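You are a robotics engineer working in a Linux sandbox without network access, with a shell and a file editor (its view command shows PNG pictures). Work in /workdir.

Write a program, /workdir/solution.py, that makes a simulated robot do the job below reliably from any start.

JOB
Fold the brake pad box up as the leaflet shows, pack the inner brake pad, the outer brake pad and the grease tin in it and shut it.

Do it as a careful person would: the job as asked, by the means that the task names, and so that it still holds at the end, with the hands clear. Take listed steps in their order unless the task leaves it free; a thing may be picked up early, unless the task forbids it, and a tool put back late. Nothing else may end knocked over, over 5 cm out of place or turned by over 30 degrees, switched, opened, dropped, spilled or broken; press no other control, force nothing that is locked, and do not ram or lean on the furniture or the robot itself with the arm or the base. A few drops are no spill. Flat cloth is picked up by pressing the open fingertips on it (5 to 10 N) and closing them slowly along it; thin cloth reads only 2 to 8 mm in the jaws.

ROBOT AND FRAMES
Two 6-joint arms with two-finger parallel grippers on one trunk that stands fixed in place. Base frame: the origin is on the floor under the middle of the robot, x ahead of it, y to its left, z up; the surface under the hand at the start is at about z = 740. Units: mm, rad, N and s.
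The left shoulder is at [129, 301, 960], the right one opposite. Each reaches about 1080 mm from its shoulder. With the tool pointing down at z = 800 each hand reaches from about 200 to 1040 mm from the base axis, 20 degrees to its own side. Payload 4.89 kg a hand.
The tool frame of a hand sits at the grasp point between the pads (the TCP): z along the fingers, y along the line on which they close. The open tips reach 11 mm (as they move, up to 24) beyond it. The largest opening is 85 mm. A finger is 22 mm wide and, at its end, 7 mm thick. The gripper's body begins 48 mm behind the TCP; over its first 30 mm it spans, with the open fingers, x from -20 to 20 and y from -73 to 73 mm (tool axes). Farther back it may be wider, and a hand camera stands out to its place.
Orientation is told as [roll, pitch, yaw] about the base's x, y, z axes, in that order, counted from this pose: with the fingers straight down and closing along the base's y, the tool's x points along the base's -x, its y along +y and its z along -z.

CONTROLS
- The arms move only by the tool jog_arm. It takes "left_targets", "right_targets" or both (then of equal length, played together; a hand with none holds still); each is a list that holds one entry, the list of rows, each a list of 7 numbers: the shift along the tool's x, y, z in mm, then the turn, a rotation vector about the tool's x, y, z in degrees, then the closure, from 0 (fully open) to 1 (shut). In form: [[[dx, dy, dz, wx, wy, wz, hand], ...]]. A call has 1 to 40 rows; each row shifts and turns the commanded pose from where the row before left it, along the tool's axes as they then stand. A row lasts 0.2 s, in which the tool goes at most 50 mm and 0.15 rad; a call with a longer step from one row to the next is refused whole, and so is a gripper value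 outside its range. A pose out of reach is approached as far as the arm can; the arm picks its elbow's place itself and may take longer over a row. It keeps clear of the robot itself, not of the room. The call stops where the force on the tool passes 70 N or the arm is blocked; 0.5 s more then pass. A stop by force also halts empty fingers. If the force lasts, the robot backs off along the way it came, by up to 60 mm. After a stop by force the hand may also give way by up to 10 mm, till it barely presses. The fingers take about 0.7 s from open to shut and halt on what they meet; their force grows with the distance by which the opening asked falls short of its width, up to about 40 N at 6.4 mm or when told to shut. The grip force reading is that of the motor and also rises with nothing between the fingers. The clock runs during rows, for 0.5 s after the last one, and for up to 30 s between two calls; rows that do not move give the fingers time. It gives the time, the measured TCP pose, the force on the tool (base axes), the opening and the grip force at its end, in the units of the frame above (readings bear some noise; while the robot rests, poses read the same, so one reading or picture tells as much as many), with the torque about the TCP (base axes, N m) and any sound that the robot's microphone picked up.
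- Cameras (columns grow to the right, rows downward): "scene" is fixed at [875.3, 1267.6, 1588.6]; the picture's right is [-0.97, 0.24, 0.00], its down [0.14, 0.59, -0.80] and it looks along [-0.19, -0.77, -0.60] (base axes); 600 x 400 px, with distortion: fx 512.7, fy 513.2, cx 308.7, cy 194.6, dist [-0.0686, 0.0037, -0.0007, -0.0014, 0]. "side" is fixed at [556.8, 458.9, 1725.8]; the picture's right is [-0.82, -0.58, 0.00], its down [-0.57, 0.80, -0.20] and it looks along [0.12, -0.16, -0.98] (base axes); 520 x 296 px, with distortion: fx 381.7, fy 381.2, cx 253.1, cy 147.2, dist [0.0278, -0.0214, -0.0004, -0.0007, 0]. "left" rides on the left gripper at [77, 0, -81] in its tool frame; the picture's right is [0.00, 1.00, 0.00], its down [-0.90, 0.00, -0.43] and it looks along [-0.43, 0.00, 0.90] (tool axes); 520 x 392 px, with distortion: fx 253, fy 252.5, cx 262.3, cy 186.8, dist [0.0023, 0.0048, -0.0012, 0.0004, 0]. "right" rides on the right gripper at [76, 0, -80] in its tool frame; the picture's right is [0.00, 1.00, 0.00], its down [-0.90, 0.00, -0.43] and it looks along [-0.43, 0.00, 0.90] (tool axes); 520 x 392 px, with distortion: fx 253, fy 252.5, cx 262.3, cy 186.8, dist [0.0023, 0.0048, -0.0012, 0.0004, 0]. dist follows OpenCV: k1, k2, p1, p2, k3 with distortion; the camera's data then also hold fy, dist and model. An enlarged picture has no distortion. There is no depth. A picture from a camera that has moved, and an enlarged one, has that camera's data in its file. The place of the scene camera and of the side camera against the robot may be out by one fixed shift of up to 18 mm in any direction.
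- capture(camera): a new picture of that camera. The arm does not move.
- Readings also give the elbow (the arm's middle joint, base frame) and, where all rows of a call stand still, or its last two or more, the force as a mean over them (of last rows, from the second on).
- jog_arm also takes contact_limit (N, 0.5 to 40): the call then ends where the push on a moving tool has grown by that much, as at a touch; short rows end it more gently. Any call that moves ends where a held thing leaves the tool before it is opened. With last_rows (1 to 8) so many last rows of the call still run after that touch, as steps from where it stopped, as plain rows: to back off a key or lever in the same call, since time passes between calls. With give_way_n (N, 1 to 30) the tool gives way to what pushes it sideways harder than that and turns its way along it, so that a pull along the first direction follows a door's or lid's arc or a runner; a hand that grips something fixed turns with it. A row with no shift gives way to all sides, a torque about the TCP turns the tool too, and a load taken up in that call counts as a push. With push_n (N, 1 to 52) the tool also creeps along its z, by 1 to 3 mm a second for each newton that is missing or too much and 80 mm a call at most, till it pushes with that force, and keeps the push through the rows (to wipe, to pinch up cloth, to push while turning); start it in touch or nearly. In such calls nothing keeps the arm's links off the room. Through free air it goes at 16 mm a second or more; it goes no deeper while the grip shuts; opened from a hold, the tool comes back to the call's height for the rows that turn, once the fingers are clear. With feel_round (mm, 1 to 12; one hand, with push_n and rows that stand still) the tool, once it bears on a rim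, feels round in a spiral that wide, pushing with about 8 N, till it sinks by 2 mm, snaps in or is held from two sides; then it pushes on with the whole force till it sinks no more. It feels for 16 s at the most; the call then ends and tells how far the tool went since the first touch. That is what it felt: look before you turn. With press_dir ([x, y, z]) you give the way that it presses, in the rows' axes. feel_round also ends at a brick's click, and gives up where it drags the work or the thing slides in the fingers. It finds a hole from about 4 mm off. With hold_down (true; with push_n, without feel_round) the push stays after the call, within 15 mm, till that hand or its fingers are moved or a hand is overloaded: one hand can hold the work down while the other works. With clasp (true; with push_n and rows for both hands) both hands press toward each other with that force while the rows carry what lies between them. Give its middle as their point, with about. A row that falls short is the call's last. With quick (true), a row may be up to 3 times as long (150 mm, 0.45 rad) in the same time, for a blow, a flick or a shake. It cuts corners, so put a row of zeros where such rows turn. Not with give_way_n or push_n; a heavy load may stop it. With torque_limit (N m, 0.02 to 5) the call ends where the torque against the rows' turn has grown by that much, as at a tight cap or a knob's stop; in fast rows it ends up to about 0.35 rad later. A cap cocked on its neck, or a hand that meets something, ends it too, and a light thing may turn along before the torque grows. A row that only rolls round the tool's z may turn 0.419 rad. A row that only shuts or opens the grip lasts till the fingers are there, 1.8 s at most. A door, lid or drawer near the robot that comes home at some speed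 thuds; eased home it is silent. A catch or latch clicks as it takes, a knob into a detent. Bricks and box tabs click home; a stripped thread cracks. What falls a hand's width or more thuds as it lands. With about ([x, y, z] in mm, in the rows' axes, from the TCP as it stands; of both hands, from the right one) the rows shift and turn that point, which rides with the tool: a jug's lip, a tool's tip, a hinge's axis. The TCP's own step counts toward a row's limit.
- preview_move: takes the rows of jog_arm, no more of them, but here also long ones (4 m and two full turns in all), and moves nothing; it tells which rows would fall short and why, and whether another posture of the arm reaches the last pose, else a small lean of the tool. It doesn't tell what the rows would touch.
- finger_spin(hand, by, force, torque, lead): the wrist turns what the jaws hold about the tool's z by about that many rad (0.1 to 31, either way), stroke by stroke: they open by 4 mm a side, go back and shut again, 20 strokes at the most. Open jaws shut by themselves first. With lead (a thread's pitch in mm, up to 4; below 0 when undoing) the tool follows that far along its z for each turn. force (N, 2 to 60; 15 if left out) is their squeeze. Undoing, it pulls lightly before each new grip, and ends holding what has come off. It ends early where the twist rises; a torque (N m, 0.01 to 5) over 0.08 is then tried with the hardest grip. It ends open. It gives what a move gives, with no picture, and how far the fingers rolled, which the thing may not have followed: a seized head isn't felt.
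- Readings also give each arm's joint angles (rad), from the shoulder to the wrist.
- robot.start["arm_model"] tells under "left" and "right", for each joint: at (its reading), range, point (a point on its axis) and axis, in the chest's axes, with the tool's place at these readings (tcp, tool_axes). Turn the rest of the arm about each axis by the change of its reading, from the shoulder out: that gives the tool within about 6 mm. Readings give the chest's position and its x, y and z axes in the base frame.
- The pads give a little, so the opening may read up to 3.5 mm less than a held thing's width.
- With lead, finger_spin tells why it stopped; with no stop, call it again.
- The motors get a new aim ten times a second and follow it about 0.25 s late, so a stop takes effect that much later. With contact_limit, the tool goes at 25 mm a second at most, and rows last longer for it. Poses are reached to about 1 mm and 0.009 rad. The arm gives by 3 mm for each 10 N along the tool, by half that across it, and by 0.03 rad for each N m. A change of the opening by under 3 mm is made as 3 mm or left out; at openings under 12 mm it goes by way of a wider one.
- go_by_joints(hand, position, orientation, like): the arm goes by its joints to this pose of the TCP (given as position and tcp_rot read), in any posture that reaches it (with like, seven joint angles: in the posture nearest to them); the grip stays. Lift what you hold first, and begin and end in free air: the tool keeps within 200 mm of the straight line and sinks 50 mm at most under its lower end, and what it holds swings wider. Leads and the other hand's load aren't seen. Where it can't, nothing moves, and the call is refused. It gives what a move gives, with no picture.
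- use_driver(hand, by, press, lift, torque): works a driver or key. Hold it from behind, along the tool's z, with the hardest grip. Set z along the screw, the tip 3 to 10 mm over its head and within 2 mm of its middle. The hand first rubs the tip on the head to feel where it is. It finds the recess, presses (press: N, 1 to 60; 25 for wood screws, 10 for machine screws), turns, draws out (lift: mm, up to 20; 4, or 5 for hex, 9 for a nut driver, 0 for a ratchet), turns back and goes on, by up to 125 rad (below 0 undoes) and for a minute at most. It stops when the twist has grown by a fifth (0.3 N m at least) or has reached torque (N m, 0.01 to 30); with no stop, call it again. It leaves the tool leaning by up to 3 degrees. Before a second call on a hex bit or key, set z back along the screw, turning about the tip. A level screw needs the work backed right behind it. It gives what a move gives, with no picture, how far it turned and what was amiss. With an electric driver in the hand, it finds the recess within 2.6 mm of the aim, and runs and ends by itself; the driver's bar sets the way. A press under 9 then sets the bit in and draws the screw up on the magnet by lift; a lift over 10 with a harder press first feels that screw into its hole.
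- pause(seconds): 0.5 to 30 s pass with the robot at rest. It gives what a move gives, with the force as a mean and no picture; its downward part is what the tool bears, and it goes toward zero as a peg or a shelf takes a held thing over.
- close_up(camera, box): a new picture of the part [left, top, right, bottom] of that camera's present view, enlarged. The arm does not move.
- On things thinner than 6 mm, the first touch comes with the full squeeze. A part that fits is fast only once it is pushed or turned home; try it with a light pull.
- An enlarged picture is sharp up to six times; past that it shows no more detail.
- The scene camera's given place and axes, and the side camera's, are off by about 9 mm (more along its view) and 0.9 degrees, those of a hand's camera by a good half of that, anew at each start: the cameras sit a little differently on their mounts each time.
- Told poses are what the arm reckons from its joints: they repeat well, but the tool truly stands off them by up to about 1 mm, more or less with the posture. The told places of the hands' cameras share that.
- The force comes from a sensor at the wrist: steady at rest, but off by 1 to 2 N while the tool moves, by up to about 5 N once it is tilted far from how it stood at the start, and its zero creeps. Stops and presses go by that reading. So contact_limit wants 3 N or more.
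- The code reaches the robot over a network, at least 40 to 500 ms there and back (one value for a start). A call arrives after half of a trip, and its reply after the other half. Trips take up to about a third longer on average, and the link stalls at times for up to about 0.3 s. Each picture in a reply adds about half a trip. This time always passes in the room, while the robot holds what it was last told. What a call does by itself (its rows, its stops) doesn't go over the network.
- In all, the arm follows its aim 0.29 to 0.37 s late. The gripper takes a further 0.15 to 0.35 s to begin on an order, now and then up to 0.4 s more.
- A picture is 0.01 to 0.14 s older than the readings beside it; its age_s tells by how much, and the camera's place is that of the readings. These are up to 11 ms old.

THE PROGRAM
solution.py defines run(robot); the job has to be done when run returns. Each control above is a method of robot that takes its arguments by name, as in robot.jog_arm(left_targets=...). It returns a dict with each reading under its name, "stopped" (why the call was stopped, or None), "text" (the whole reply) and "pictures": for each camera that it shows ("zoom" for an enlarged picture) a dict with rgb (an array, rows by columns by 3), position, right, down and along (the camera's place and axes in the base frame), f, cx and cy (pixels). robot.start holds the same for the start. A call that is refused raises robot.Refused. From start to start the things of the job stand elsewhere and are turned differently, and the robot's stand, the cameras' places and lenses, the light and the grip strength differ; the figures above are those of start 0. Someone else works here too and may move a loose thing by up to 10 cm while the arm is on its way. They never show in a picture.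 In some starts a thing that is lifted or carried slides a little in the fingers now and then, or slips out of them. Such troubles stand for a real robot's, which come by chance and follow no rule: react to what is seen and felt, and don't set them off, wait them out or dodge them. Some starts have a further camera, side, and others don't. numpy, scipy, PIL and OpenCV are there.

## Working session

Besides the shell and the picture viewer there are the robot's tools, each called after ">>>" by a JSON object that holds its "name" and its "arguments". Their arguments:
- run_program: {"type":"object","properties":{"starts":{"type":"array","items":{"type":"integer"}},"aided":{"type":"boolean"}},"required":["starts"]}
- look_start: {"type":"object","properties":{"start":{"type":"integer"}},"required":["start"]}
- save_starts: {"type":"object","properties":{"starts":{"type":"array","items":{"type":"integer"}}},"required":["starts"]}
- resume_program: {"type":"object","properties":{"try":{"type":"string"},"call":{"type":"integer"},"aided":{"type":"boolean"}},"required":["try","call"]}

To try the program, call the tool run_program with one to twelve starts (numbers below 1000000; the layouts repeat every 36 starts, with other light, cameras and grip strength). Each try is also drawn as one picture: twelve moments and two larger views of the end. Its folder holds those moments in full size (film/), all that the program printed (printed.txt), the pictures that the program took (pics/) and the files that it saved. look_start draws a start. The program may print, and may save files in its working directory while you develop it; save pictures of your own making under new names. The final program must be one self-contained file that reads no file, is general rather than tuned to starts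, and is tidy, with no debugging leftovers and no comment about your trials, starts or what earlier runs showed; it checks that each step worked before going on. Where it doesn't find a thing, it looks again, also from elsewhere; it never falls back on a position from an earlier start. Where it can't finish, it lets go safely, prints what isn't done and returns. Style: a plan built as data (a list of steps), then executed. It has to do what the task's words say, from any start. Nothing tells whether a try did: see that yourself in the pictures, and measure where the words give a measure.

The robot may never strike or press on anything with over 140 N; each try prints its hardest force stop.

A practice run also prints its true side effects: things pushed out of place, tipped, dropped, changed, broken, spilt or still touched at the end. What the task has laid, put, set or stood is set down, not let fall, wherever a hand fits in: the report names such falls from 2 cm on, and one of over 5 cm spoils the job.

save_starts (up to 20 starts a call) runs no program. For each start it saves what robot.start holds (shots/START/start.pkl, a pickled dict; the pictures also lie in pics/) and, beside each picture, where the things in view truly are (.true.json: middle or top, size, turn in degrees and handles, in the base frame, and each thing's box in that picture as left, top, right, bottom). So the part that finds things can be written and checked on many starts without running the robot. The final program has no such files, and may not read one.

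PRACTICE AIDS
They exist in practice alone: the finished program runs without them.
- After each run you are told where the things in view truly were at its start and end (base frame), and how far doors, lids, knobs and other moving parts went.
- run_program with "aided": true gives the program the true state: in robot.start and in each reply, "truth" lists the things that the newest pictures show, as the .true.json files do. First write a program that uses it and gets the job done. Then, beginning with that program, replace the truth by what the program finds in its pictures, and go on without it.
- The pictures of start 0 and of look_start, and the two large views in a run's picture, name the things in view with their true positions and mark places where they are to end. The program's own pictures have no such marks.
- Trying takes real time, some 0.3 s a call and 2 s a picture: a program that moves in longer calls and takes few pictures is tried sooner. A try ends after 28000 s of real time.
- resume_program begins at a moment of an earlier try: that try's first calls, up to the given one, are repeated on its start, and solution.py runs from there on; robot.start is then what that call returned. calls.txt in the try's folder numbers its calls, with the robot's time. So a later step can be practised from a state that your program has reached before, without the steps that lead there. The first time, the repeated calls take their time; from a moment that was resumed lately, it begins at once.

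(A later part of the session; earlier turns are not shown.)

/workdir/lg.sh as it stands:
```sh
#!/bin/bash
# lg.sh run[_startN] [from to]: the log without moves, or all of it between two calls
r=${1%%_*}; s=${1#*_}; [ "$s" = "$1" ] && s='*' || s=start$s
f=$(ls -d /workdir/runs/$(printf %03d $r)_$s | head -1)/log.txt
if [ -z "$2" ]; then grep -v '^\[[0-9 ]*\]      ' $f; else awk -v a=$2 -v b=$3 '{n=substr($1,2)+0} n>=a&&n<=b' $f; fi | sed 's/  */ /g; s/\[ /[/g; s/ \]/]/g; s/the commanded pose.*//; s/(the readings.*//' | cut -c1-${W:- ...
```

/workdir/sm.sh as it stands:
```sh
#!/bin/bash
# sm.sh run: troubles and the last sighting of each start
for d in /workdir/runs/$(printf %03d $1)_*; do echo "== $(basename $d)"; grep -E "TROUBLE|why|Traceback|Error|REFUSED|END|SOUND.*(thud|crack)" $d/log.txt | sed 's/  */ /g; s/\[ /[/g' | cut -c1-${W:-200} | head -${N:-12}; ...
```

>>> {"name": "run_program", "arguments": {"starts": [5,6,7,8,9,10], "aided": true}}

```text
start 5: the program ran to its end; ended at 1122 s after 475 calls; force stops 2, the hardest at 70 N; side effects: none; picture: runs/070_start5/film.png
truly, at the start (base frame, mm): brake pad box middle [679.0, -114.0, 741.0], turned 95.0 degrees; inner brake pad middle [1067.0, -221.0, 749.0], turned -16.0 degrees; brake pad box inside top [677.0, -115.0, 743.0], turned 95.0 degrees; outer brake pad middle [831.0, -358.0, 749.0], turned 57.0 degrees; grease tin middle [668.0, -373.0, 749.0], turned 80.0 degrees; brake pad box right back ear middle [575.0, -10.0, 741.0], turned to 0.0 degrees (shut 90.0, open 0.0); brake pad box right lid wing middle [482.0, -27.0, 741.0], turned to 0.0 degrees (shut 90.0, open 0.0); brake pad box right side middle [670.0, -2.0, 741.0], turned to 0.0 degrees (shut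 90.0, open 0.0); brake pad box back wall middle [583.0, -122.0, 741.0], turned to -0.0 degrees (shut 90.0, open 0.0); brake pad box right front ear middle [767.0, 6.0, 741.0], turned to -0.0 degrees (shut 90.0, open 0.0); brake pad box lid middle [493.0, -129.0, 741.0], turned to 0.0 degrees (shut 90.0, open 0.0); brake pad box left lid wing middle [499.0, -232.0, 741.0], turned to 0.0 degrees (shut 90.0, open 0.0); box leaflet middle [727.0, -534.0, 873.0], turned 180.0 degrees; brake pad box left back ear middle [593.0, -235.0, 741.0], turned to 0.0 degrees (shut 90.0, open 0.0); brake pad box lid flap middle [407.0, -136.0, 741.0], turned to 0.0 degrees (shut 90.0, open 0.0); brake pad box front wall middle [774.0, -107.0, 741.0], turned to -0.0 degrees (shut 90.0, open 0.0)
truly, at the end (base frame, mm): brake pad box middle [602.0, -121.0, 742.0], turned 102.0 degrees; inner brake pad middle [1067.0, -221.0, 749.0], turned -16.0 degrees; brake pad box inside top [600.0, -122.0, 743.0], turned 102.0 degrees; outer brake pad middle [831.0, -358.0, 749.0], turned 57.0 degrees; grease tin middle [668.0, -373.0, 749.0], turned 80.0 degrees; brake pad box left lid wing middle [436.0, -246.0, 758.0], turned to 91.6 degrees (shut 90.0, open 0.0); brake pad box lid flap middle [343.0, -177.0, 756.0], turned to 55.7 degrees (shut 90.0, open 0.0); brake pad box left back ear middle [546.0, -202.0, 762.0], turned to 87.2 degrees (shut 90.0, open 0.0); brake pad box lid middle [420.0, -161.0, 741.0], turned to 0.2 degrees (shut 90.0, open 0.0); brake pad box left side middle [621.0, -210.0, 763.0], turned to 91.6 degrees (shut 90.0, open 0.0); brake pad box back wall middle [508.0, -142.0, 742.0], turned to -0.2 degrees (shut 90.0, open 0.0)
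truly, parts that move: brake pad box right back ear turns from 90 (shut) to 0 (open) degrees: 0 at the start, -78.9 to 156 on the way, 86.1 at the end; brake pad box right lid wing turns from 90 (shut) to 0 (open) degrees: 0 at the start, 0 to 172 on the way, 91.6 at the end; brake pad box right side turns from 90 (shut) to 0 (open) degrees: 0 at the start, 0 to 160.9 on the way, 91.4 at the end; brake pad box back wall turns from 90 (shut) to 0 (open) degrees: -0 at the start, -0.3 to 0.3 on the way, -0.2 at the end; brake pad box right front ear turns from 90 (shut) to 0 (open) degrees: -0 at the start, -78.9 to 156.5 on the way, 89.6 at the end; brake pad box lid turns from 90 (shut) to 0 (open) degrees: 0 at the start, -0.2 to 0.3 on the way, 0.2 at the end; brake pad box left lid wing turns from 90 (shut) to 0 (open) degrees: 0 at the start, 0 to 172 on the way, 91.6 at the end; brake pad box left back ear turns from 90 (shut) to 0 (open) degrees: 0 at the start, -78.9 to 158.1 on the way, 87.2 at the end
fold up the right side: the fold doesn't go home
fold the lid's left wing: the fold doesn't go home
fold the lid's flap: the card has slipped from the finger
fold the lid's flap: stopped in row 4 (right hand): the force on the tool passed its limit at 70 N (the readings are from after the stop); the commanded pose is now the measured one
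fold the lid's flap: the finger doesn't meet the card where it should
fold the lid's flap: stopped in row 5 (right hand): the force on the tool passed its limit at 70 N (the readings are from after the stop); the commanded pose is now the measured one
fold the lid's flap: the finger doesn't meet the card where it should
Not done: fold the lid's flap; crease the lid; raise the back wall; pack the inner brake pad; pack the outer brake pad; pack the grease tin; shut the lid and tuck in its flap

start 6: the program ran to its end; ended at 1318 s after 535 calls; force stops 0; side effects: none; picture: runs/070_start6/film.png
truly, at the start (base frame, mm): brake pad box middle [650.0, -99.0, 741.0], turned -81.0 degrees; inner brake pad middle [996.0, -307.0, 749.0], turned 31.0 degrees; brake pad box inside top [652.0, -98.0, 743.0], turned -81.0 degrees; outer brake pad middle [835.0, -263.0, 749.0], turned 79.0 degrees; grease tin middle [492.0, -323.0, 749.0], turned 84.0 degrees; brake pad box right front ear middle [572.0, -226.0, 741.0], turned to -0.0 degrees (shut 90.0, open 0.0); box leaflet middle [727.0, -484.0, 873.0], turned 180.0 degrees; brake pad box left front ear middle [535.0, -3.0, 741.0], turned to -0.0 degrees (shut 90.0, open 0.0); brake pad box left side middle [632.0, 13.0, 741.0], turned to 0.0 degrees (shut 90.0, open 0.0); brake pad box right side middle [669.0, -210.0, 741.0], turned to 0.0 degrees (shut 90.0, open 0.0); brake pad box inner wall middle [507.0, -122.0, 741.0], turned to 0.0 degrees (shut 90.0, open 0.0); brake pad box wall top middle [531.0, -118.0, 741.0], turned to -0.0 degrees (shut 90.0, open 0.0); brake pad box front wall middle [556.0, -114.0, 741.0], turned to -0.0 degrees (shut 90.0, open 0.0); brake pad box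 left back ear middle [726.0, 28.0, 741.0], turned to 0.0 degrees (shut 90.0, open 0.0); brake pad box back wall middle [745.0, -83.0, 741.0], turned to -0.0 degrees (shut 90.0, open 0.0); brake pad box right back ear middle [762.0, -195.0, 741.0], turned to 0.0 degrees (shut 90.0, open 0.0)
truly, at the end (base frame, mm): brake pad box middle [503.0, -105.0, 741.0], turned -100.0 degrees; inner brake pad middle [515.0, -41.0, 752.0], turned -22.0 degrees; brake pad box inside top [504.0, -105.0, 743.0], turned -100.0 degrees; outer brake pad middle [499.0, -153.0, 752.0], turned -10.0 degrees; grease tin middle [489.0, -79.0, 752.0], turned 77.0 degrees; brake pad box right lid wing middle [492.0, -190.0, 780.0], turned to 94.0 degrees (shut 90.0, open 0.0); brake pad box right side middle [487.0, -195.0, 763.0], turned to 90.9 degrees (shut 90.0, open 0.0); brake pad box right front ear middle [422.0, -156.0, 763.0], turned to 89.6 degrees (shut 90.0, open 0.0); brake pad box lid flap middle [442.0, -95.0, 790.0], turned to 90.4 degrees (shut 90.0, open 0.0); brake pad box wall top middle [433.0, -93.0, 785.0], turned to 88.2 degrees (shut 90.0, open 0.0); brake pad box lid middle [511.0, -107.0, 796.0], turned to 84.6 degrees (shut 90.0, open 0.0); brake pad box right back ear middle [561.0, -183.0, 762.0], turned to 89.3 degrees (shut 90.0, open 0.0); brake pad box inner wall middle [437.0, -94.0, 764.0], turned to 90.9 degrees (shut 90.0, open 0.0); brake pad box front wall middle [429.0, -92.0, 763.0], turned to 89.3 degrees (shut 90.0, open 0.0)
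truly, parts that move: brake pad box right front ear turns from 90 (shut) to 0 (open) degrees: -0 at the start, -78.9 to 156.5 on the way, 89.6 at the end; brake pad box left front ear turns from 90 (shut) to 0 (open) degrees: -0 at the start, -78.9 to 156.7 on the way, 89.6 at the end; brake pad box left side turns from 90 (shut) to 0 (open) degrees: 0 at the start, 0 to 161 on the way, 90.6 at the end; brake pad box right side turns from 90 (shut) to 0 (open) degrees: 0 at the start, 0 to 161.1 on the way, 90.9 at the end; brake pad box inner wall turns from 90 (shut) to 0 (open) degrees: 0 at the start, 0 to 98.6 on the way, 90.9 at the end; brake pad box wall top turns from 90 (shut) to 0 (open) degrees: -0 at the start, -0 to 98.4 on the way, 88.2 at the end; brake pad box front wall turns from 90 (shut) to 0 (open) degrees: -0 at the start, -0.1 to 90.6 on the way, 89.3 at the end; brake pad box left back ear turns from 90 (shut) to 0 (open) degrees: 0 at the start, -78.9 to 156.6 on the way, 89.3 at the end
shut the lid and tuck in its flap: the box has been moved
shut the lid and tuck in its flap: stopped in row 3 (right hand): the force on the tool changed by as much as was asked; the commanded pose now lies on the row's line, as far along as the tool got
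shut the lid and tuck in its flap: stopped in row 3 (right hand): the force on the tool changed by as much as was asked; the commanded pose now lies on the row's line, as far along as the tool got
shut the lid and tuck in its flap: stopped in row 3 (right hand): the force on the tool changed by as much as was asked; the commanded pose now lies on the row's line, as far along as the tool got
shut the lid and tuck in its flap: stopped in row 3 (right hand): the force on the tool changed by as much as was asked; the commanded pose now lies on the row's line, as far along as the tool got
Not done: shut the lid and tuck in its flap

start 7: the program ran to its end; ended at 1204 s after 470 calls; force stops 0; side effects: none; picture: runs/070_start7/film.png
truly, at the start (base frame, mm): brake pad box middle [718.0, 286.0, 741.0], turned 132.0 degrees; inner brake pad middle [1065.0, 336.0, 749.0], turned -15.0 degrees; brake pad box inside top [717.0, 285.0, 743.0], turned 132.0 degrees; outer brake pad middle [941.0, 270.0, 749.0], turned -30.0 degrees; grease tin middle [790.0, 78.0, 749.0], turned -129.0 degrees; brake pad box right side middle [642.0, 370.0, 741.0], turned to 0.0 degrees (shut 90.0, open 0.0); brake pad box right front ear middle [715.0, 435.0, 741.0], turned to -0.0 degrees (shut 90.0, open 0.0); brake pad box right back ear middle [572.0, 306.0, 741.0], turned to 0.0 degrees (shut 90.0, open 0.0); brake pad box left lid wing middle [647.0, 83.0, 741.0], turned to 0.0 degrees (shut 90.0, open 0.0); brake pad box lid flap middle [516.0, 104.0, 741.0], turned to 0.0 degrees (shut 90.0, open 0.0); brake pad box front wall middle [789.0, 350.0, 741.0], turned to -0.0 degrees (shut 90.0, open 0.0); brake pad box right lid wing middle [509.0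, 236.0, 741.0], turned to 0.0 degrees (shut 90.0, open 0.0); brake pad box wall top middle [808.0, 367.0, 741.0], turned to -0.0 degrees (shut 90.0, open 0.0); brake pad box back wall middle [647.0, 222.0, 741.0], turned to -0.0 degrees (shut 90.0, open 0.0); brake pad box inner wall middle [826.0, 383.0, 741.0], turned to 0.0 degrees (shut 90.0, open 0.0); brake pad box lid middle [580.0, 161.0, 741.0], turned to 0.0 degrees (shut 90.0, open 0.0)
truly, at the end (base frame, mm): brake pad box middle [612.0, 168.0, 741.0], turned 131.0 degrees; inner brake pad middle [642.0, 130.0, 752.0], turned 40.0 degrees; brake pad box inside top [610.0, 167.0, 743.0], turned 131.0 degrees; outer brake pad middle [576.0, 204.0, 752.0], turned 40.0 degrees; grease tin middle [608.0, 168.0, 752.0], turned -118.0 degrees; brake pad box right lid wing middle [551.0, 231.0, 768.0], turned to 91.2 degrees (shut 90.0, open 0.0); brake pad box right side middle [552.0, 237.0, 763.0], turned to 90.9 degrees (shut 90.0, open 0.0)
truly, parts that move: brake pad box right side turns from 90 (shut) to 0 (open) degrees: 0 at the start, 0 to 161.1 on the way, 90.9 at the end; brake pad box right front ear turns from 90 (shut) to 0 (open) degrees: -0 at the start, -78.9 to 156.1 on the way, 89.6 at the end; brake pad box right back ear turns from 90 (shut) to 0 (open) degrees: 0 at the start, -78.9 to 155.3 on the way, 89.4 at the end; brake pad box left lid wing turns from 90 (shut) to 0 (open) degrees: 0 at the start, 0 to 172 on the way, 93.1 at the end; brake pad box lid flap turns from 90 (shut) to 0 (open) degrees: 0 at the start, 0 to 110.7 on the way, 86 at the end; brake pad box front wall turns from 90 (shut) to 0 (open) degrees: -0 at the start, -0 to 90.5 on the way, 89.3 at the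 end; brake pad box right lid wing turns from 90 (shut) to 0 (open) degrees: 0 at the start, 0 to 172 on the way, 91.2 at the end; brake pad box wall top turns from 90 (shut) to 0 (open) degrees: -0 at the start, -0 to 98.1 on the way, 89.5 at the end
The box is folded, packed and shut.

start 8: the program ran to its end; ended at 1286 s after 478 calls; force stops 0; side effects: none; picture: runs/070_start8/film.png
truly, at the start (base frame, mm): brake pad box middle [616.0, 322.0, 741.0], turned 137.0 degrees; inner brake pad middle [919.0, 344.0, 749.0], turned 117.0 degrees; brake pad box inside top [615.0, 321.0, 743.0], turned 137.0 degrees; outer brake pad middle [790.0, 199.0, 749.0], turned -151.0 degrees; grease tin middle [640.0, 67.0, 749.0], turned -125.0 degrees; brake pad box right front ear middle [600.0, 470.0, 741.0], turned to -0.0 degrees (shut 90.0, open 0.0); brake pad box right side middle [533.0, 399.0, 741.0], turned to 0.0 degrees (shut 90.0, open 0.0); brake pad box front wall middle [682.0, 392.0, 741.0], turned to -0.0 degrees (shut 90.0, open 0.0); brake pad box wall top middle [698.0, 410.0, 741.0], turned to -0.0 degrees (shut 90.0, open 0.0); brake pad box inner wall middle [715.0, 428.0, 741.0], turned to 0.0 degrees (shut 90.0, open 0.0); brake pad box right back ear middle [469.0, 329.0, 741.0], turned to 0.0 degrees (shut 90.0, open 0.0); brake pad box left lid wing middle [564.0, 113.0, 741.0], turned to 0.0 degrees (shut 90.0, open 0.0); brake pad box lid flap middle [432.0, 122.0, 741.0], turned to 0.0 degrees (shut 90.0, open 0.0); brake pad box back wall middle [551.0, 252.0, 741.0], turned to -0.0 degrees (shut 90.0, open 0.0); brake pad box left front ear middle [766.0, 317.0, 741.0], turned to -0.0 degrees (shut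 90.0, open 0.0); brake pad box left back ear middle [635.0, 175.0, 741.0], turned to 0.0 degrees (shut 90.0, open 0.0)
truly, at the end (base frame, mm): brake pad box middle [573.0, 185.0, 742.0], turned 170.0 degrees; inner brake pad middle [919.0, 344.0, 749.0], turned 117.0 degrees; brake pad box inside top [573.0, 183.0, 743.0], turned 170.0 degrees; outer brake pad middle [790.0, 199.0, 749.0], turned -151.0 degrees; grease tin middle [641.0, -141.0, 749.0], turned -126.0 degrees; brake pad box right front ear middle [523.0, 266.0, 762.0], turned to 89.6 degrees (shut 90.0, open 0.0); brake pad box wall top middle [586.0, 255.0, 785.0], turned to 88.9 degrees (shut 90.0, open 0.0); brake pad box right side middle [484.0, 201.0, 763.0], turned to 91.6 degrees (shut 90.0, open 0.0); brake pad box front wall middle [587.0, 258.0, 763.0], turned to 89.3 degrees (shut 90.0, open 0.0); brake pad box inner wall middle [585.0, 251.0, 764.0], turned to 90.1 degrees (shut 90.0, open 0.0)
truly, parts that move: brake pad box right front ear turns from 90 (shut) to 0 (open) degrees: -0 at the start, -78.9 to 158 on the way, 89.6 at the end; brake pad box right side turns from 90 (shut) to 0 (open) degrees: 0 at the start, 0 to 161 on the way, 91.6 at the end; brake pad box front wall turns from 90 (shut) to 0 (open) degrees: -0 at the start, -0.1 to 90.5 on the way, 89.3 at the end; brake pad box wall top turns from 90 (shut) to 0 (open) degrees: -0 at the start, -0 to 98.5 on the way, 88.9 at the end; brake pad box inner wall turns from 90 (shut) to 0 (open) degrees: 0 at the start, 0 to 99.9 on the way, 90.1 at the end; brake pad box right back ear turns from 90 (shut) to 0 (open) degrees: 0 at the start, -78.9 to 156.7 on the way, 87.2 at the end; brake pad box left lid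 wing turns from 90 (shut) to 0 (open) degrees: 0 at the start, 0 to 172 on the way, 91.1 at the end; brake pad box lid flap turns from 90 (shut) to 0 (open) degrees: 0 at the start, 0 to 109.1 on the way, 54.4 at the end
raise the back wall: the left arm has no free way
raise the back wall: the left arm has no free way
raise the back wall: the left arm has no free way
raise the back wall: the left arm has no free way
raise the back wall: the left arm has no free way
Not done: raise the back wall; pack the inner brake pad; pack the outer brake pad; pack the grease tin; shut the lid and tuck in its flap

start 9: the program ran to its end; ended at 1354 s after 606 calls; force stops 0; side effects: none; picture: runs/070_start9/film.png
truly, at the start (base frame, mm): brake pad box middle [744.0, -22.0, 741.0], turned 86.0 degrees; inner brake pad middle [900.0, -346.0, 749.0], turned -100.0 degrees; brake pad box inside top [743.0, -22.0, 743.0], turned 86.0 degrees; outer brake pad middle [756.0, -250.0, 749.0], turned -111.0 degrees; grease tin middle [460.0, -225.0, 749.0], turned 19.0 degrees; box leaflet middle [617.0, -447.0, 873.0], turned 175.0 degrees; brake pad box right back ear middle [658.0, 97.0, 741.0], turned to 0.0 degrees (shut 90.0, open 0.0); brake pad box right lid wing middle [563.0, 94.0, 741.0], turned to 0.0 degrees (shut 90.0, open 0.0); brake pad box back wall middle [649.0, -15.0, 741.0], turned to -0.0 degrees (shut 90.0, open 0.0); brake pad box right side middle [753.0, 91.0, 741.0], turned to 0.0 degrees (shut 90.0, open 0.0); brake pad box lid middle [559.0, -9.0, 741.0], turned to 0.0 degrees (shut 90.0, open 0.0); brake pad box lid flap middle [473.0, -3.0, 741.0], turned to 0.0 degrees (shut 90.0, open 0.0); brake pad box right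 front ear middle [850.0, 83.0, 741.0], turned to -0.0 degrees (shut 90.0, open 0.0); brake pad box left back ear middle [642.0, -128.0, 741.0], turned to 0.0 degrees (shut 90.0, open 0.0); brake pad box left lid wing middle [549.0, -112.0, 741.0], turned to 0.0 degrees (shut 90.0, open 0.0); brake pad box front wall middle [840.0, -29.0, 741.0], turned to -0.0 degrees (shut 90.0, open 0.0)
truly, at the end (base frame, mm): brake pad box middle [620.0, -79.0, 742.0], turned 97.0 degrees; inner brake pad middle [900.0, -346.0, 749.0], turned -100.0 degrees; brake pad box inside top [619.0, -79.0, 743.0], turned 97.0 degrees; outer brake pad middle [921.0, -205.0, 749.0], turned -157.0 degrees; grease tin middle [355.0, -284.0, 749.0], turned 18.0 degrees; box leaflet middle [617.0, -447.0, 873.0], turned 175.0 degrees; brake pad box left lid wing middle [450.0, -187.0, 776.0], turned to 90.7 degrees (shut 90.0, open 0.0); brake pad box lid flap middle [366.0, -110.0, 794.0], turned to 55.8 degrees (shut 90.0, open 0.0); brake pad box lid middle [438.0, -101.0, 759.0], turned to 15.1 degrees (shut 90.0, open 0.0); brake pad box left back ear middle [557.0, -153.0, 762.0], turned to 86.9 degrees (shut 90.0, open 0.0)
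truly, parts that move: brake pad box right back ear turns from 90 (shut) to 0 (open) degrees: 0 at the start, -78.9 to 156.7 on the way, 86.4 at the end; brake pad box right lid wing turns from 90 (shut) to 0 (open) degrees: 0 at the start, 0 to 172 on the way, 93.9 at the end; brake pad box back wall turns from 90 (shut) to 0 (open) degrees: -0 at the start, -0.3 to 0.3 on the way, -0 at the end; brake pad box right side turns from 90 (shut) to 0 (open) degrees: 0 at the start, 0 to 161 on the way, 90.8 at the end; brake pad box lid turns from 90 (shut) to 0 (open) degrees: 0 at the start, -0.3 to 24.6 on the way, 15.1 at the end; brake pad box lid flap turns from 90 (shut) to 0 (open) degrees: 0 at the start, 0 to 112.5 on the way, 55.8 at the end; brake pad box right front ear turns from 90 (shut) to 0 (open) degrees: -0 at the start, -78.9 to 156.2 on the way, 89.6 at the end; brake pad box left back ear turns from 90 (shut) to 0 (open) degrees: 0 at the start, -78.9 to 157.5 on the way, 86.9 at the end
crease the lid: the lid stands at 12 degrees
crease the lid: the edge keeps slipping off the finger
crease the lid: the edge keeps slipping off the finger
crease the lid: the edge keeps slipping off the finger
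crease the lid: the edge keeps slipping off the finger
Not done: crease the lid; raise the back wall; pack the inner brake pad; pack the outer brake pad; pack the grease tin; shut the lid and tuck in its flap

start 10: the program ran to its end; ended at 1297 s after 539 calls; force stops 0; side effects: none; picture: runs/070_start10/film.png
truly, at the start (base frame, mm): brake pad box middle [724.0, -54.0, 741.0], turned 91.0 degrees; inner brake pad middle [916.0, -284.0, 749.0], turned -2.0 degrees; brake pad box inside top [722.0, -54.0, 743.0], turned 91.0 degrees; outer brake pad middle [705.0, -301.0, 749.0], turned -43.0 degrees; grease tin middle [577.0, -296.0, 749.0], turned 173.0 degrees; brake pad box right lid wing middle [532.0, 45.0, 741.0], turned to 0.0 degrees (shut 90.0, open 0.0); brake pad box right back ear middle [626.0, 56.0, 741.0], turned to 0.0 degrees (shut 90.0, open 0.0); brake pad box lid middle [537.0, -59.0, 741.0], turned to 0.0 degrees (shut 90.0, open 0.0); brake pad box back wall middle [628.0, -56.0, 741.0], turned to -0.0 degrees (shut 90.0, open 0.0); brake pad box right side middle [721.0, 59.0, 741.0], turned to 0.0 degrees (shut 90.0, open 0.0); brake pad box lid flap middle [451.0, -61.0, 741.0], turned to 0.0 degrees (shut 90.0, open 0.0); brake pad box left lid wing middle [537.0, -162.0, 741.0], turned to 0.0 degrees (shut 90.0, open 0.0); brake pad box right front ear middle [819.0, 61.0, 741.0], turned to -0.0 degrees (shut 90.0, open 0.0); brake pad box left back ear middle [631.0, -169.0, 741.0], turned to 0.0 degrees (shut 90.0, open 0.0); brake pad box front wall middle [819.0, -52.0, 741.0], turned to -0.0 degrees (shut 90.0, open 0.0); brake pad box left side middle [726.0, -167.0, 741.0], turned to 0.0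 degrees (shut 90.0, open 0.0)
truly, at the end (base frame, mm): brake pad box middle [618.0, -96.0, 741.0], turned 98.0 degrees; inner brake pad middle [624.0, -151.0, 752.0], turned 12.0 degrees; brake pad box inside top [616.0, -96.0, 743.0], turned 98.0 degrees; outer brake pad middle [606.0, -50.0, 752.0], turned 9.0 degrees; grease tin middle [571.0, -124.0, 752.0], turned 179.0 degrees; brake pad box lid flap middle [417.0, -125.0, 880.0], turned to 53.8 degrees (shut 90.0, open 0.0); brake pad box left lid wing middle [483.0, -203.0, 826.0], turned to 91.3 degrees (shut 90.0, open 0.0); brake pad box lid middle [461.0, -118.0, 813.0], turned to 16.9 degrees (shut 90.0, open 0.0); brake pad box left back ear middle [556.0, -172.0, 763.0], turned to 87.4 degrees (shut 90.0, open 0.0); brake pad box right lid wing middle [458.0, -32.0, 826.0], turned to 93.0 degrees (shut 90.0, open 0.0)
truly, parts that move: brake pad box right lid wing turns from 90 (shut) to 0 (open) degrees: 0 at the start, 0 to 172 on the way, 93 at the end; brake pad box right back ear turns from 90 (shut) to 0 (open) degrees: 0 at the start, -78.9 to 155.6 on the way, 86.1 at the end; brake pad box lid turns from 90 (shut) to 0 (open) degrees: 0 at the start, -0.3 to 38.7 on the way, 16.9 at the end; brake pad box back wall turns from 90 (shut) to 0 (open) degrees: -0 at the start, -0.3 to 66.1 on the way, 29.9 at the end; brake pad box right side turns from 90 (shut) to 0 (open) degrees: 0 at the start, 0 to 161 on the way, 90.7 at the end; brake pad box lid flap turns from 90 (shut) to 0 (open) degrees: 0 at the start, 0 to 109.1 on the way, 53.8 at the end; brake pad box left lid wing turns from 90 (shut) to 0 (open) degrees: 0 at the start, 0 to 172 on the way, 91.3 at the end; brake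 pad box right front ear turns from 90 (shut) to 0 (open) degrees: -0 at the start, -78.9 to 155.7 on the way, 89.6 at the end
shut the lid and tuck in its flap: the left hand came down at the wrong height
shut the lid and tuck in its flap: the left hand came down at the wrong height
shut the lid and tuck in its flap: the left hand came down at the wrong height
shut the lid and tuck in its flap: the left hand came down at the wrong height
shut the lid and tuck in its flap: the left hand came down at the wrong height
Not done: shut the lid and tuck in its flap
```

```bash
cd /workdir; ./sm.sh 70
```

```text
== 070_start10
[482 1147] TROUBLE the left hand came down at the wrong height ['choose', 'make_room', 'slide_box', 'slide', 'press_on']
[495 1180] TROUBLE the left hand came down at the wrong height ['choose', 'make_room', 'slide_box', 'slide', 'press_on']
[508 1213] TROUBLE the left hand came down at the wrong height ['choose', 'make_room', 'slide_box', 'slide', 'press_on']
[521 1247] TROUBLE the left hand came down at the wrong height ['choose', 'make_room', 'slide_box', 'slide', 'press_on']
[534 1280] TROUBLE the left hand came down at the wrong height ['choose', 'make_room', 'slide_box', 'slide', 'press_on']
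[539 1297] END cpu 35
[538 1292] see share 0.96 moved 0.7 box [618.5 -95.8] 98.4 err [ 0.1 -0.5] 0.4 | fw=91/89? wt=90/92 iw=90/87 bw=29/30 lid=17/17 flap=60/54 ls=94/90? lfe=91/90? lbe=89/87 lw=95/91 rs=94/91 rfe=93/90 rbe=89/86 rw=97/93
== 070_start5
[128 300] TROUBLE the fold doesn't go home ['run', 'carry_out', 'carry_out', '<lambda>', 'crease', 'perform']
[285 711] TROUBLE the fold doesn't go home ['run', 'carry_out', 'carry_out', '<lambda>', 'crease', 'perform']
[371 932] TROUBLE the card has slipped from the finger ['run', 'carry_out', 'carry_out', '<lambda>', 'crease', 'perform']
[392 972] TROUBLE stopped in row 4 (right hand): the force on the tool passed its limit ['perform', 'lift_edge', 'perform', 'go', 'play']
[392 972] why ['stopped in row 4 (right hand): the force on the tool passed its limit at 70 N (the readings are from after the stop); the commanded pose is now the measured one'] gap [43.]
[418 1018] TROUBLE the finger doesn't meet the card where it should ['carry_out', '<lambda>', 'crease', 'perform', 'lift_edge', 'perform']
[443 1062] TROUBLE stopped in row 5 (right hand): the force on the tool passed its limit ['perform', 'lift_edge', 'perform', 'go', 'play']
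[443 1062] why ['stopped in row 5 (right hand): the force on the tool passed its limit at 70 N (the readings are from after the stop); the commanded pose is now the measured one'] gap [42.]
[469 1107] TROUBLE the finger doesn't meet the card where it should ['carry_out', '<lambda>', 'crease', 'perform', 'lift_edge', 'perform']
[475 1122] END cpu 24
[474 1117] see share 0.92 moved 1.3 box [ 601.8 -121.2] 102.1 err [-0.1 0.2] 0.1 | fw=91/89 wt=90/91 iw=90/88 flap=-0/56? ls=94/92 lfe=91/90? lbe=89/87 lw=92/92 rs=95/91 rfe=87/90? rbe=87/86 rw=93/92
== 070_start6
[439 1054] TROUBLE the box has been moved ['<module>', 'run', 'run', 'carry_out', 'carry_out', 'shut']
[460 1109] TROUBLE stopped in row 3 (right hand): the force on the tool changed by as muc ['carry_out', 'carry_out', 'shut', 'go', 'play']
[460 1109] why ["stopped in row 3 (right hand): the force on the tool changed by as much as was asked; the commanded pose now lies on the row's line, as far along as the tool got"] gap [64.]
[483 1175] TROUBLE stopped in row 3 (right hand): the force on the tool changed by as muc ['carry_out', 'carry_out', 'shut', 'go', 'play']
[483 1175] why ["stopped in row 3 (right hand): the force on the tool changed by as much as was asked; the commanded pose now lies on the row's line, as far along as the tool got"] gap [65.]
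[506 1239] TROUBLE stopped in row 3 (right hand): the force on the tool changed by as muc ['carry_out', 'carry_out', 'shut', 'go', 'play']
[506 1239] why ["stopped in row 3 (right hand): the force on the tool changed by as much as was asked; the commanded pose now lies on the row's line, as far along as the tool got"] gap [66.]
[529 1304] TROUBLE stopped in row 3 (right hand): the force on the tool changed by as muc ['carry_out', 'carry_out', 'shut', 'go', 'play']
[529 1304] why ["stopped in row 3 (right hand): the force on the tool changed by as much as was asked; the commanded pose now lies on the row's line, as far along as the tool got"] gap [67.]
[535 1318] END cpu 30
[534 1314] see share 0.99 moved 3.2 box [ 502.7 -104.6] 260.0 err [-0.3 -0.3] 0.0 | fw=89/89 wt=90/88 iw=90/91 bw=87/86 lid=84/85 flap=56/90 ls=95/91? lfe=90/90? lbe=87/89? lw=98/92 rs=94/91 rfe=90/90 rbe=89/89 rw=96/94
== 070_start7
[470 1204] END cpu 28
[469 1200] see share 1.00 moved 1.6 box [611.7 168.6] 131.2 err [ 0.7 -0.2] 0.2 | fw=90/89 wt=90/90 iw=90/90 bw=90/87 lid=89/94 flap=85/86 ls=94/90? lfe=88/90? lbe=87/89 lw=95/93? rs=95/91 rfe=87/90 rbe=87/89 rw=94/91
== 070_start8
[418 1079] TROUBLE the left arm has no free way ['carry_out', '<lambda>', 'crease', 'approach', 'travel', 'follow']
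[431 1124] TROUBLE the left arm has no free way ['carry_out', '<lambda>', 'crease', 'approach', 'travel', 'follow']
[445 1169] TROUBLE the left arm has no free way ['carry_out', '<lambda>', 'crease', 'approach', 'travel', 'follow']
[458 1215] TROUBLE the left arm has no free way ['carry_out', '<lambda>', 'crease', 'approach', 'travel', 'follow']
[472 1260] TROUBLE the left arm has no free way ['carry_out', '<lambda>', 'crease', 'approach', 'travel', 'follow']
[478 1286] END cpu 66
[477 1280] see share 1.00 moved 1.5 box [572.5 185.7] 169.7 err [ 0.6 -0.6] -0.3 | fw=90/89? wt=90/89 iw=90/90 bw=-1/-0 lid=16/14 flap=57/54 ls=93/91 lfe=87/90? lbe=87/87 lw=91/91 rs=94/92 rfe=87/90? rbe=87/87 rw=94/93
== 070_start9
[428 1020] TROUBLE the edge keeps slipping off the finger ['carry_out', 'carry_out', '<lambda>', 'crease', 'perform', 'lift_edge']
[484 1125] TROUBLE the edge keeps slipping off the finger ['carry_out', 'carry_out', '<lambda>', 'crease', 'perform', 'lift_edge']
[542 1232] TROUBLE the edge keeps slipping off the finger ['carry_out', 'carry_out', '<lambda>', 'crease', 'perform', 'lift_edge']
[600 1339] TROUBLE the edge keeps slipping off the finger ['carry_out', 'carry_out', '<lambda>', 'crease', 'perform', 'lift_edge']
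[606 1354] END cpu 29
[605 1350] see share 1.00 moved 1.3 box [619.4 -77.9] 97.2 err [1.2 0.5] 0.2 | fw=90/89? wt=90/90 iw=90/89 lid=15/15 flap=60/56 ls=94/91 lfe=88/90? lbe=91/87 lw=93/91 rs=94/91 rfe=91/90? rbe=90/86 rw=99/94
```

```bash
cd /workdir; W=130 ./lg.sh 70_5 114 130; echo; W=130 ./lg.sh 70_5 281 288; echo;  W=130 ./lg.sh 70_5 355 376
```

```text
[114 265] right 4 tip [-40. 23.9 4.6] aim [-38.7 30.7 -15.6] push [4.3 6.3 -44.3] other [-0.3 -0.3 -0.2] w 0
[115 266] right 1 tip [-39.9 23.8 4.6] aim [-38.6 28.2 -14.8] push [4.2 2.7 -42.9] other [-0.2 -0.1 -0.1] w 0
[116 267] right 1 tip [-40. 23.8 4.6] aim [-38.4 27.5 -15.3] push [4.9 -1.8 -46.2] other [-0.2 -0.1 0.] w 0
[117 268] left 5 tip [151.7 0.5 -0.4] aim [152. 0.6 -2.] push [-0.4 -0.2 -1.9] other [4.7 -1.6 -45.9] w 0
[118 269] left 1 tip [151.7 0.5 -0.4] aim [152. 0.6 -3.] push [2.1 -0.8 -3.5] other [4.7 -1.6 -45.8] w 0
[119 271] left 6 tip [146.5 0.3 -0.4] aim [146.4 1.2 -5.] push [-1.2 -0.6 -7.8] other [4.7 -1.3 -45.4] w 0
[120 273] left 6 tip [144.6 -0. -0.2] aim [136.6 0.9 -0.3] push [-21.7 1.8 -2.1] other [5.6 -1.4 -45.6] w 0
[121 274] left 1 tip [144.3 -0.2 -0.2] aim [135.9 0.4 -0.7] push [-23.5 0.1 -2.8] other [6.6 -1.6 -45.7] w 0
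[122 277] left 11 tip [142.8 0.2 8.8] aim [136. 1.3 10.1] push [-17.7 4.9 1.2] other [7.7 -2.1 -45.9] w 0
[123 282] left 19 tip [153.3 -0.3 28.3] aim [152.8 -0.5 27.5] push [-0.2 0. 0.3] other [7.3 -1.6 -45.6] w 0
[124 290] left 40 tip [71.7 3.8 3.1] aim [70.9 3.4 2.2] push [0. 0.2 0.] other [6.4 -1. -45.5] w 0
[125 292] left 4 tip [71.5 3.6 2.1] aim [70.9 3.4 -10.1] push [-5.8 -4.1 -25.2] other [6.5 -0.5 -44.5] w 0
[126 293] left 1 tip [71.5 3.6 2.1] aim [70.9 3.4 -8.9] push [-4.6 -3.1 -20.9] other [6.7 -0.8 -44.9] w 0
[127 294] left 1 tip [71.5 3.6 2.1] aim [70.9 3.4 -10.] push [-5.1 -3.6 -23.1] other [6.7 -0.4 -44.7] w 0
[128 300] TROUBLE the fold doesn't go home ['run', 'carry_out', 'carry_out', '<lambda>', 'crease', 'perform']
[129 304] left 11 tip [71.4 3.2 85.1] aim [71.5 3.5 85.] push [0.1 -0.3 0.4] other [5.8 -0.8 -45.9] w 0
[130 308] right 13 tip [-40.6 24. 84.8] aim [-40.5 23.4 85.] push [-0.4 0.1 -0.2] other [0. -0.4 0.5] w 0

[281 694] right 18 tip [-140.1 198.3 22.9] aim [-139.5 199.4 23.2] push [0.3 -0.4 -0.2] other [-7.1 1.8 -45.5] w 0
[283 704] right 42 tip [-67.4 201.2 2.7] aim [-65.5 202. 1.5] push [1.1 0.3 -3.1] other [-6.6 1.8 -45.3] w 0
[284 705] right 1 tip [-67.4 201.3 2.5] aim [-65.5 202. -2.5] push [1.1 -1. -12.7] other [-6.5 2.1 -45.5] w 0
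[285 711] TROUBLE the fold doesn't go home ['run', 'carry_out', 'carry_out', '<lambda>', 'crease', 'perform']
[286 714] right 9 tip [-69.4 200.6 85.7] aim [-67.6 201.2 85.] push [0.2 -0.6 0.5] other [-6.4 2. -45.2] w 0
[287 717] left 13 tip [30.2 159.5 85.9] aim [30. 160.2 85.] push [-0.1 0.2 0.6] other [-0. -0.5 0.9] w 0

[355 898] see share 0.95 moved 2.8 box [601.5 -124.3] 101.6 err [-0.6 -1.4] -0.4 | fw=91/89? wt=90/91 iw=90/88 ls=94/92 lfe=91/90?
[356 902] right 16 tip [-0.7 306.2 57.3] aim [-0. 306.5 57.] push [-0.5 -0.4 -1.9] other [-2.2 -2.2 -13.8] w 0
[357 903] right 3 tip [-0.4 306.4 57.3] aim [-0. 306.5 57.] push [-0.5 -0.4 -1.8] other [-2.5 -2.4 -14.2] w 0
[358 906] right 6 tip [0.3 306.6 12.2] aim [-0. 306.5 12.] push [-0. -0.2 0.6] other [-2.4 -2.8 -14.1] w 0
[359 908] left 5 tip [19.2 159.1 3.5] aim [24.8 166.6 -19.8] push [5.3 8.7 -46.8] other [0.4 -0.3 0.4] w 0
[360 909] left 1 tip [19.3 159. 3.5] aim [22.5 164.6 -17.6] push [3. 6.7 -43.9] other [0.1 -0.2 0.5] w 0
[361 910] left 1 tip [19.2 159.1 3.5] aim [21.6 163.9 -17.5] push [1. 4.8 -44.4] other [0.1 -0.2 0.4] w 0
[362 911] right 5 tip [0.5 307.6 -0.1] aim [-0.1 307. -1.4] push [-0.2 -1.3 -2.3] other [-1.4 2.6 -45.4] w 0
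[363 912] right 1 tip [0.4 307.6 -0.1] aim [-0.1 307. -1.9] push [-0.6 -2.4 -6.1] other [-1.2 3. -45.] w 0
[364 913] right 1 tip [0.4 307.5 -0.1] aim [-0.1 307. -1.2] push [-0.6 -1.7 -2.8] other [-1.3 2.8 -45.3] w 0
[365 914] right 1 tip [0.3 307.5 -0.1] aim [-0.1 307. -1.6] push [-0.5 -1.6 -2.8] other [-1.2 2.7 -45.2] w 0
[366 916] right 5 tip [-0.1 302.6 0.1] aim [-0.2 301.6 -3.] push [0.9 -6. -8.6] other [-1.3 2.9 -45.1] w 0
[367 918] right 7 tip [-0.8 300.4 0.4] aim [0.1 290. 1.7] push [2.7 -26. -0.7] other [-1.3 7.8 -43.7] w 0
[368 919] right 1 tip [-0.9 300.3 0.3] aim [-0.8 291.4 0.2] push [0.5 -24. -5.7] other [-1.2 7.7 -44.] w 0
[369 922] right 11 tip [-0.9 299.2 7.6] aim [-1. 292.4 9.] push [-0.3 -18.7 0.8] other [-1. 7.9 -44.] w 0
[370 926] right 18 tip [-0.4 309.7 20.6] aim [-0.9 309.9 20.7] push [0.1 0.3 -0.1] other [-1.4 7.2 -44.7] w 0
[371 932] right 26 tip [0.3 252.8 33.9] aim [-0. 256.2 25.7] push [-0.2 2.4 -19.7] other [-0.5 8.8 -43.8] w 0
[371 932] TROUBLE the card has slipped from the finger ['run', 'carry_out', 'carry_out', '<lambda>', 'crease', 'perform']
[372 934] right 8 tip [0.2 252.6 85.5] aim [0.3 252.8 85.] push [0.9 -0.6 0.8] other [-1.5 8.8 -43.9] w 0
[373 938] left 13 tip [18.9 156.4 84.8] aim [19.2 156.7 85.] push [-0. -0.2 0.3] other [0.6 -0.7 0.9] w 0
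[376 944] see share 0.95 moved 3.8 box [602.6 -121.7] 102.1 err [-0.8 -0.4] 0.1 | fw=91/89? wt=90/91 iw=90/88 flap=-10/56 ls=94/92
```

```bash
cd /workdir; W=250 ./lg.sh 70_6 | sed -n '/===== 12/,$p' | cut -c1-150 | head -42
```

```text
[309 768] ===== 12 raise the back wall
[317 785] see share 0.95 moved 2.0 box [516.8 -106.9] 277.1 err [-0.4 -2.2] 0.1 | fw=89/89 wt=90/88 iw=90/91 lid=14/14 flap=56/52? ls=95/91 lfe=90/90 
[331 826] see share 0.96 moved 3.0 box [518.8 -106.8] 276.5 err [-0.3 -0.2] -0.5 | fw=89/89? wt=90/88 iw=90/91? bw=29/33 lid=25/18 flap=56/52 ls=95/91
[331 826] ===== 13 pack the inner brake pad
[333 829] sight_thing [836.4 -262.5 740.] 80.0 score 0.85 from [836.4 -262.5 740.] 80.0
[334 829] label ('outer brake pad', np.float32(0.64460504))
[334 829] sight_thing [994.4 -305.5 740.] 30.0 score 0.65 from [998.4 -301.5 740.] 20.0
[335 829] label ('inner brake pad', np.float32(0.53145844))
[335 829] thing inner brake pad [994.4 -305.5 740.] 30.0 err [-1.6 1.5] -1.0
[335 829] slide ['right'] 9 [994.4 -305.5] 30 -> [949.4 -290.5] 30
[345 848] sight_thing [951.4 -289.5 740.] 30.0 score 0.85 from [952.4 -290.5 740.] 30.0
[346 848] label ('inner brake pad', np.float32(0.47896817))
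[346 848] thing inner brake pad [951.4 -289.5 740.] 30.0 err [-0.6 2.5] -1.0
[355 870] see share 1.00 moved 1.1 box [518.1 -106.5] 276.3 err [-0.6 -0.8] -0.7 | fw=89/89 wt=90/88 iw=90/91 bw=29/33 lid=25/18? flap=56/52 ls=95/91?
[363 888] sight_thing [516.7 -55.5 743.] -171.7 score 0.86 from [515.7 -57.5 743.] -173.7
[363 888] ===== 14 pack the outer brake pad
[366 895] sight_thing [835.4 -263.5 740.] 80.0 score 0.85 from [836.4 -262.5 740.] 80.0
[367 895] label ('outer brake pad', np.float32(0.58682954))
[367 895] thing outer brake pad [835.4 -263.5 740.] 80.0 err [0.4 -0.5] 1.0
[376 914] see share 1.00 moved 2.3 box [518.9 -104.8] 276.1 err [-0.1 1.] 0.1 | fw=89/89 wt=90/88 iw=90/91 bw=29/33 lid=25/18 flap=56/52 ls=95/91? lfe
[384 929] sight_thing [529.1 -152.2 743.] -174.9 score 0.86 from [527.1 -153.2 743.] -173.9
[384 929] ===== 15 pack the grease tin
[387 934] sight_thing [493.4 -323.5 740.] 0.0 score 0.87 from [494.4 -322.5 740.] 0.0
[387 934] thing grease tin [493.4 -323.5 740.] 0.0 err [1.4 -0.5] -84.0
[396 955] see share 0.99 moved 0.9 box [518.6 -104.5] 276.3 err [-0.5 -0.4] 0.3 | fw=89/89 wt=90/88 iw=90/91 bw=29/33 lid=25/18 flap=56/52 ls=95/91? l
[404 971] sight_thing [519.5 -102.2 743.] 96.3 score 0.59 from [521.5 -104.2 743.] 96.3
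[404 971] ===== 16 shut the lid and tuck in its flap
[408 983] see share 0.97 moved 0.8 box [518.2 -104.4] 276.1 err [-0.7 -0.8] 0.1 | fw=89/89 wt=90/88 iw=90/91 bw=29/33 lid=25/18 flap=56/52 ls=95/91? l
[408 983] work_place Place(origin=array([498.2, -84.4, 740.]), yaw=np.float64(276.1465161607728)) cpu 0.1
[408 983] slide ['left'] 15 [518.2 -104.4] 276 -> [494.2 -80.4] 276
[420 1009] see share 0.94 moved 27.7 box [518.5 -103.1] 276.2 err [-1.8 0.7] 0.2 | fw=89/89 wt=90/88 iw=90/91 bw=29/33 lid=25/18 flap=56/52 ls=95/91 l
[420 1009] work_place Place(origin=array([498.5, -83.1, 740.]), yaw=np.float64(276.1915259965382)) cpu 0.1
[420 1009] slide ['left'] 15 [518.5 -103.1] 276 -> [494.5 -79.1] 276
[432 1038] see share 0.97 moved 5.1 box [501.9 -86.] 275.9 err [-0.9 1.] -0.1 | fw=89/89 wt=90/88 iw=90/91 bw=29/32 lid=25/17 flap=56/52 ls=95/91 lfe=
[432 1038] work_place Place(origin=array([501.9, -86. , 740.]), yaw=np.float64(275.864637776629)) cpu 0.1
[439 1054] see share 0.95 moved 49.2 box [503.4 -106.3] 259.7 err [1.5 -1.4] -0.3 | fw=89/89 wt=90/88 iw=90/91 bw=29/32? lid=25/12 flap=56/52 ls=95/91
[439 1054] TROUBLE the box has been moved ['<module>', 'run', 'run', 'carry_out', 'carry_out', 'shut']
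[444 1062] see share 0.99 moved 1.5 box [504. -105.8] 260.1 err [1. -0.8] 0.1 | fw=89/89? wt=90/88 iw=90/91 bw=22/26 lid=17/13 flap=56/52 ls=95/91 lfe
[446 1064] see share 0.97 moved 0.7 box [504.1 -105.2] 260.0 err [0.3 -0.9] 0.0 | fw=89/89 wt=90/88 iw=90/91 bw=22/26 lid=17/13 flap=56/52 ls=95/91? l
[453 1080] see share 1.00 moved 2.2 box [502.5 -106.3] 259.9 err [1.7 -2.2] -0.1 | fw=89/89 wt=90/88 iw=90/91 bw=22/26? lid=17/13 flap=56/52 ls=95/91 
[460 1109] TROUBLE stopped in row 3 (right hand): the force on the tool changed by as muc ['carry_out', 'carry_out', 'shut', 'go', 'play']
[460 1109] why ["stopped in row 3 (right hand): the force on the tool changed by as much as was asked; 
```

```bash
cd /workdir; W=250 ./lg.sh 70_5 131 160 | grep -v "other .*w 0$" | cut -c1-170; W=130 ./lg.sh 70_5 139 152;  W=130 ./lg.sh 70_5 274 283;  W=250 ./lg.sh 70_5 288 292 | grep see; W=130 ./lg.sh 70_5 304 312
```

```text
[133 312] see share 0.94 moved 1.4 box [588.4 -123.] 101.8 err [0.2 0.6] -0.2 | ls=97/95 lfe=-44/-44 lbe=-44/-44 rs=-0/1 rfe=1/0? rbe=1/1
[141 330] see share 0.96 moved 1.0 box [588.5 -122.1] 101.8 err [1. 0.3] -0.2 | ls=97/95 lfe=-44/-44 lbe=-44/-44 rs=-0/1 rfe=1/0? rbe=1/1
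[139 326] right 2 tip [-40.3 23.4 4.7] aim [-40. 24.2 -1.7] push [0.3 -2.7 -15.] other [0.1 -0. 0.4] w 0
[141 330] see share 0.96 moved 1.0 box [588.5 -122.1] 101.8 err [1. 0.3] -0.2 | ls=97/95 lfe=-44/-44 lbe=-44/-44 rs=-0/1 rfe=1/0? 
[142 336] left 24 tip [151.3 -1.1 57.] aim [151.5 0. 57.] push [-0.2 0. 0.2] other [0.1 -1.8 -14.4] w 0
[143 337] left 3 tip [150.9 -0.2 57.6] aim [151.5 0. 57.] push [0. 0. 0.6] other [0.4 -2.2 -15.] w 0
[144 340] left 6 tip [151.1 0.1 12.4] aim [151.5 0. 12.] push [0.1 0.3 -0.6] other [0.1 -2. -14.8] w 0
[145 341] right 4 tip [-40.9 23.3 4.5] aim [-39. 30.8 -16.3] push [5.6 8. -44.6] other [0. 0. -0.5] w 0
[146 342] right 1 tip [-40.8 23.3 4.5] aim [-39.4 27.5 -15.1] push [6.2 0.7 -43.9] other [0. 0.2 -0.6] w 0
[147 344] left 5 tip [151.6 0.5 -0.5] aim [152. 0.6 -2.] push [-0.6 -1.2 -3.5] other [5.8 1. -43.7] w 0
[148 346] left 6 tip [145.7 0.4 -0.4] aim [146.4 1.2 -4.] push [-0.9 0.1 -6.1] other [6.2 0.9 -43.6] w 0
[149 347] left 1 tip [145.7 0.4 -0.4] aim [146.4 1.2 -4.9] push [-1.3 -0.5 -8.4] other [6. 1. -43.6] w 0
[150 349] left 6 tip [144.7 0.2 -0.2] aim [136.6 0.9 -0.2] push [-21.8 2.2 -3.2] other [6.5 0.3 -43.5] w 0
[151 350] left 1 tip [144.4 0.2 -0.2] aim [135.8 0. 0.] push [-23.7 0.2 -3.4] other [7.5 0.3 -43.5] w 0
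[152 353] left 11 tip [142.8 -0. 9.6] aim [135.9 1. 10.8] push [-16.6 3.3 0.6] other [8.5 -0. -44.3] w 0
[274 680] left 1 tip [29.4 160.1 5.5] aim [31. 164.2 -16.] push [-4.6 0.5 -45.3] other [0.4 -0.3 0.2] w 0
[275 681] right 5 tip [-139. 199.9 0.] aim [-138.6 200.6 -1.4] push [-0.2 -0.7 -2.2] other [-4.5 0.4 -45.3] w 0
[276 682] right 1 tip [-139.2 199.8 -0.1] aim [-138.6 200.6 -2.1] push [-1.1 -1.6 -5.1] other [-4.2 0.4 -45.5] w 0
[277 684] right 5 tip [-133.2 199.1 -0.1] aim [-132.4 201.1 -3.5] push [0.9 3.4 -6.8] other [-4.1 0.4 -45.3] w 0
[278 686] right 5 tip [-132.1 199.4 0.1] aim [-124.4 201.8 -2.9] push [20. 0.7 -7.5] other [-5.2 0.4 -45.7] w 0
[279 687] right 1 tip [-131.7 199.8 0.2] aim [-123.2 201.1 -1.7] push [24.5 0.5 -3.9] other [-5.8 0.4 -45.1] w 0
[280 690] right 11 tip [-130.1 200.5 8.] aim [-122.7 201.8 8.] push [18.9 0.6 1.8] other [-8.2 1.9 -46.2] w 0
[281 694] right 18 tip [-140.1 198.3 22.9] aim [-139.5 199.4 23.2] push [0.3 -0.4 -0.2] other [-7.1 1.8 -45.5] w 0
[283 704] right 42 tip [-67.4 201.2 2.7] aim [-65.5 202. 1.5] push [1.1 0.3 -3.1] other [-6.6 1.8 -45.3] w 0
[290 724] see share 0.94 moved 3.2 box [595.5 -124.9] 101.3 err [-1.8 0.9] 0.3 | fw=91/89 wt=90/91 iw=90/88 ls=94/92 lfe=91/90? lbe=89/87 lw=0/4 rs=95/92 rfe=87/90? rbe=87/86
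[304 755] right 5 tip [-138.3 200.4 0.] aim [-138.6 200.6 -1.4] push [-0.4 -1.5 -6.4] other [-4.1 0.6 -42.9] w 0
[305 756] right 1 tip [-138.4 200.2 0.] aim [-138.6 200.6 -0.6] push [-1.2 -1.1 -3.3] other [-3.9 0.6 -43.2] w 0
[306 758] right 5 tip [-132.4 200.1 -0.1] aim [-132.4 201.1 -2.] push [-1. 1.3 -7.9] other [-3.5 0.5 -43.3] w 0
[307 759] right 5 tip [-131.9 200.3 0.2] aim [-124.5 201.7 -1.4] push [24.7 -1. -5.2] other [-4.9 0.6 -43.3] w 0
[308 762] right 11 tip [-129.5 201.3 8.1] aim [-123.9 202.4 8.2] push [18.8 1.1 0.4] other [-7.3 -1.4 -44.5] w 0
[309 766] right 18 tip [-140.5 199.9 23.3] aim [-140.7 200. 23.4] push [0.3 -0.3 -0.4] other [-6.9 -1.5 -44.4] w 0
[311 776] right 42 tip [-65.9 200. 6.6] aim [-65.8 202. 1.5] push [0.9 -0.2 -15.2] other [-6.3 -0.8 -43.9] w 0
```

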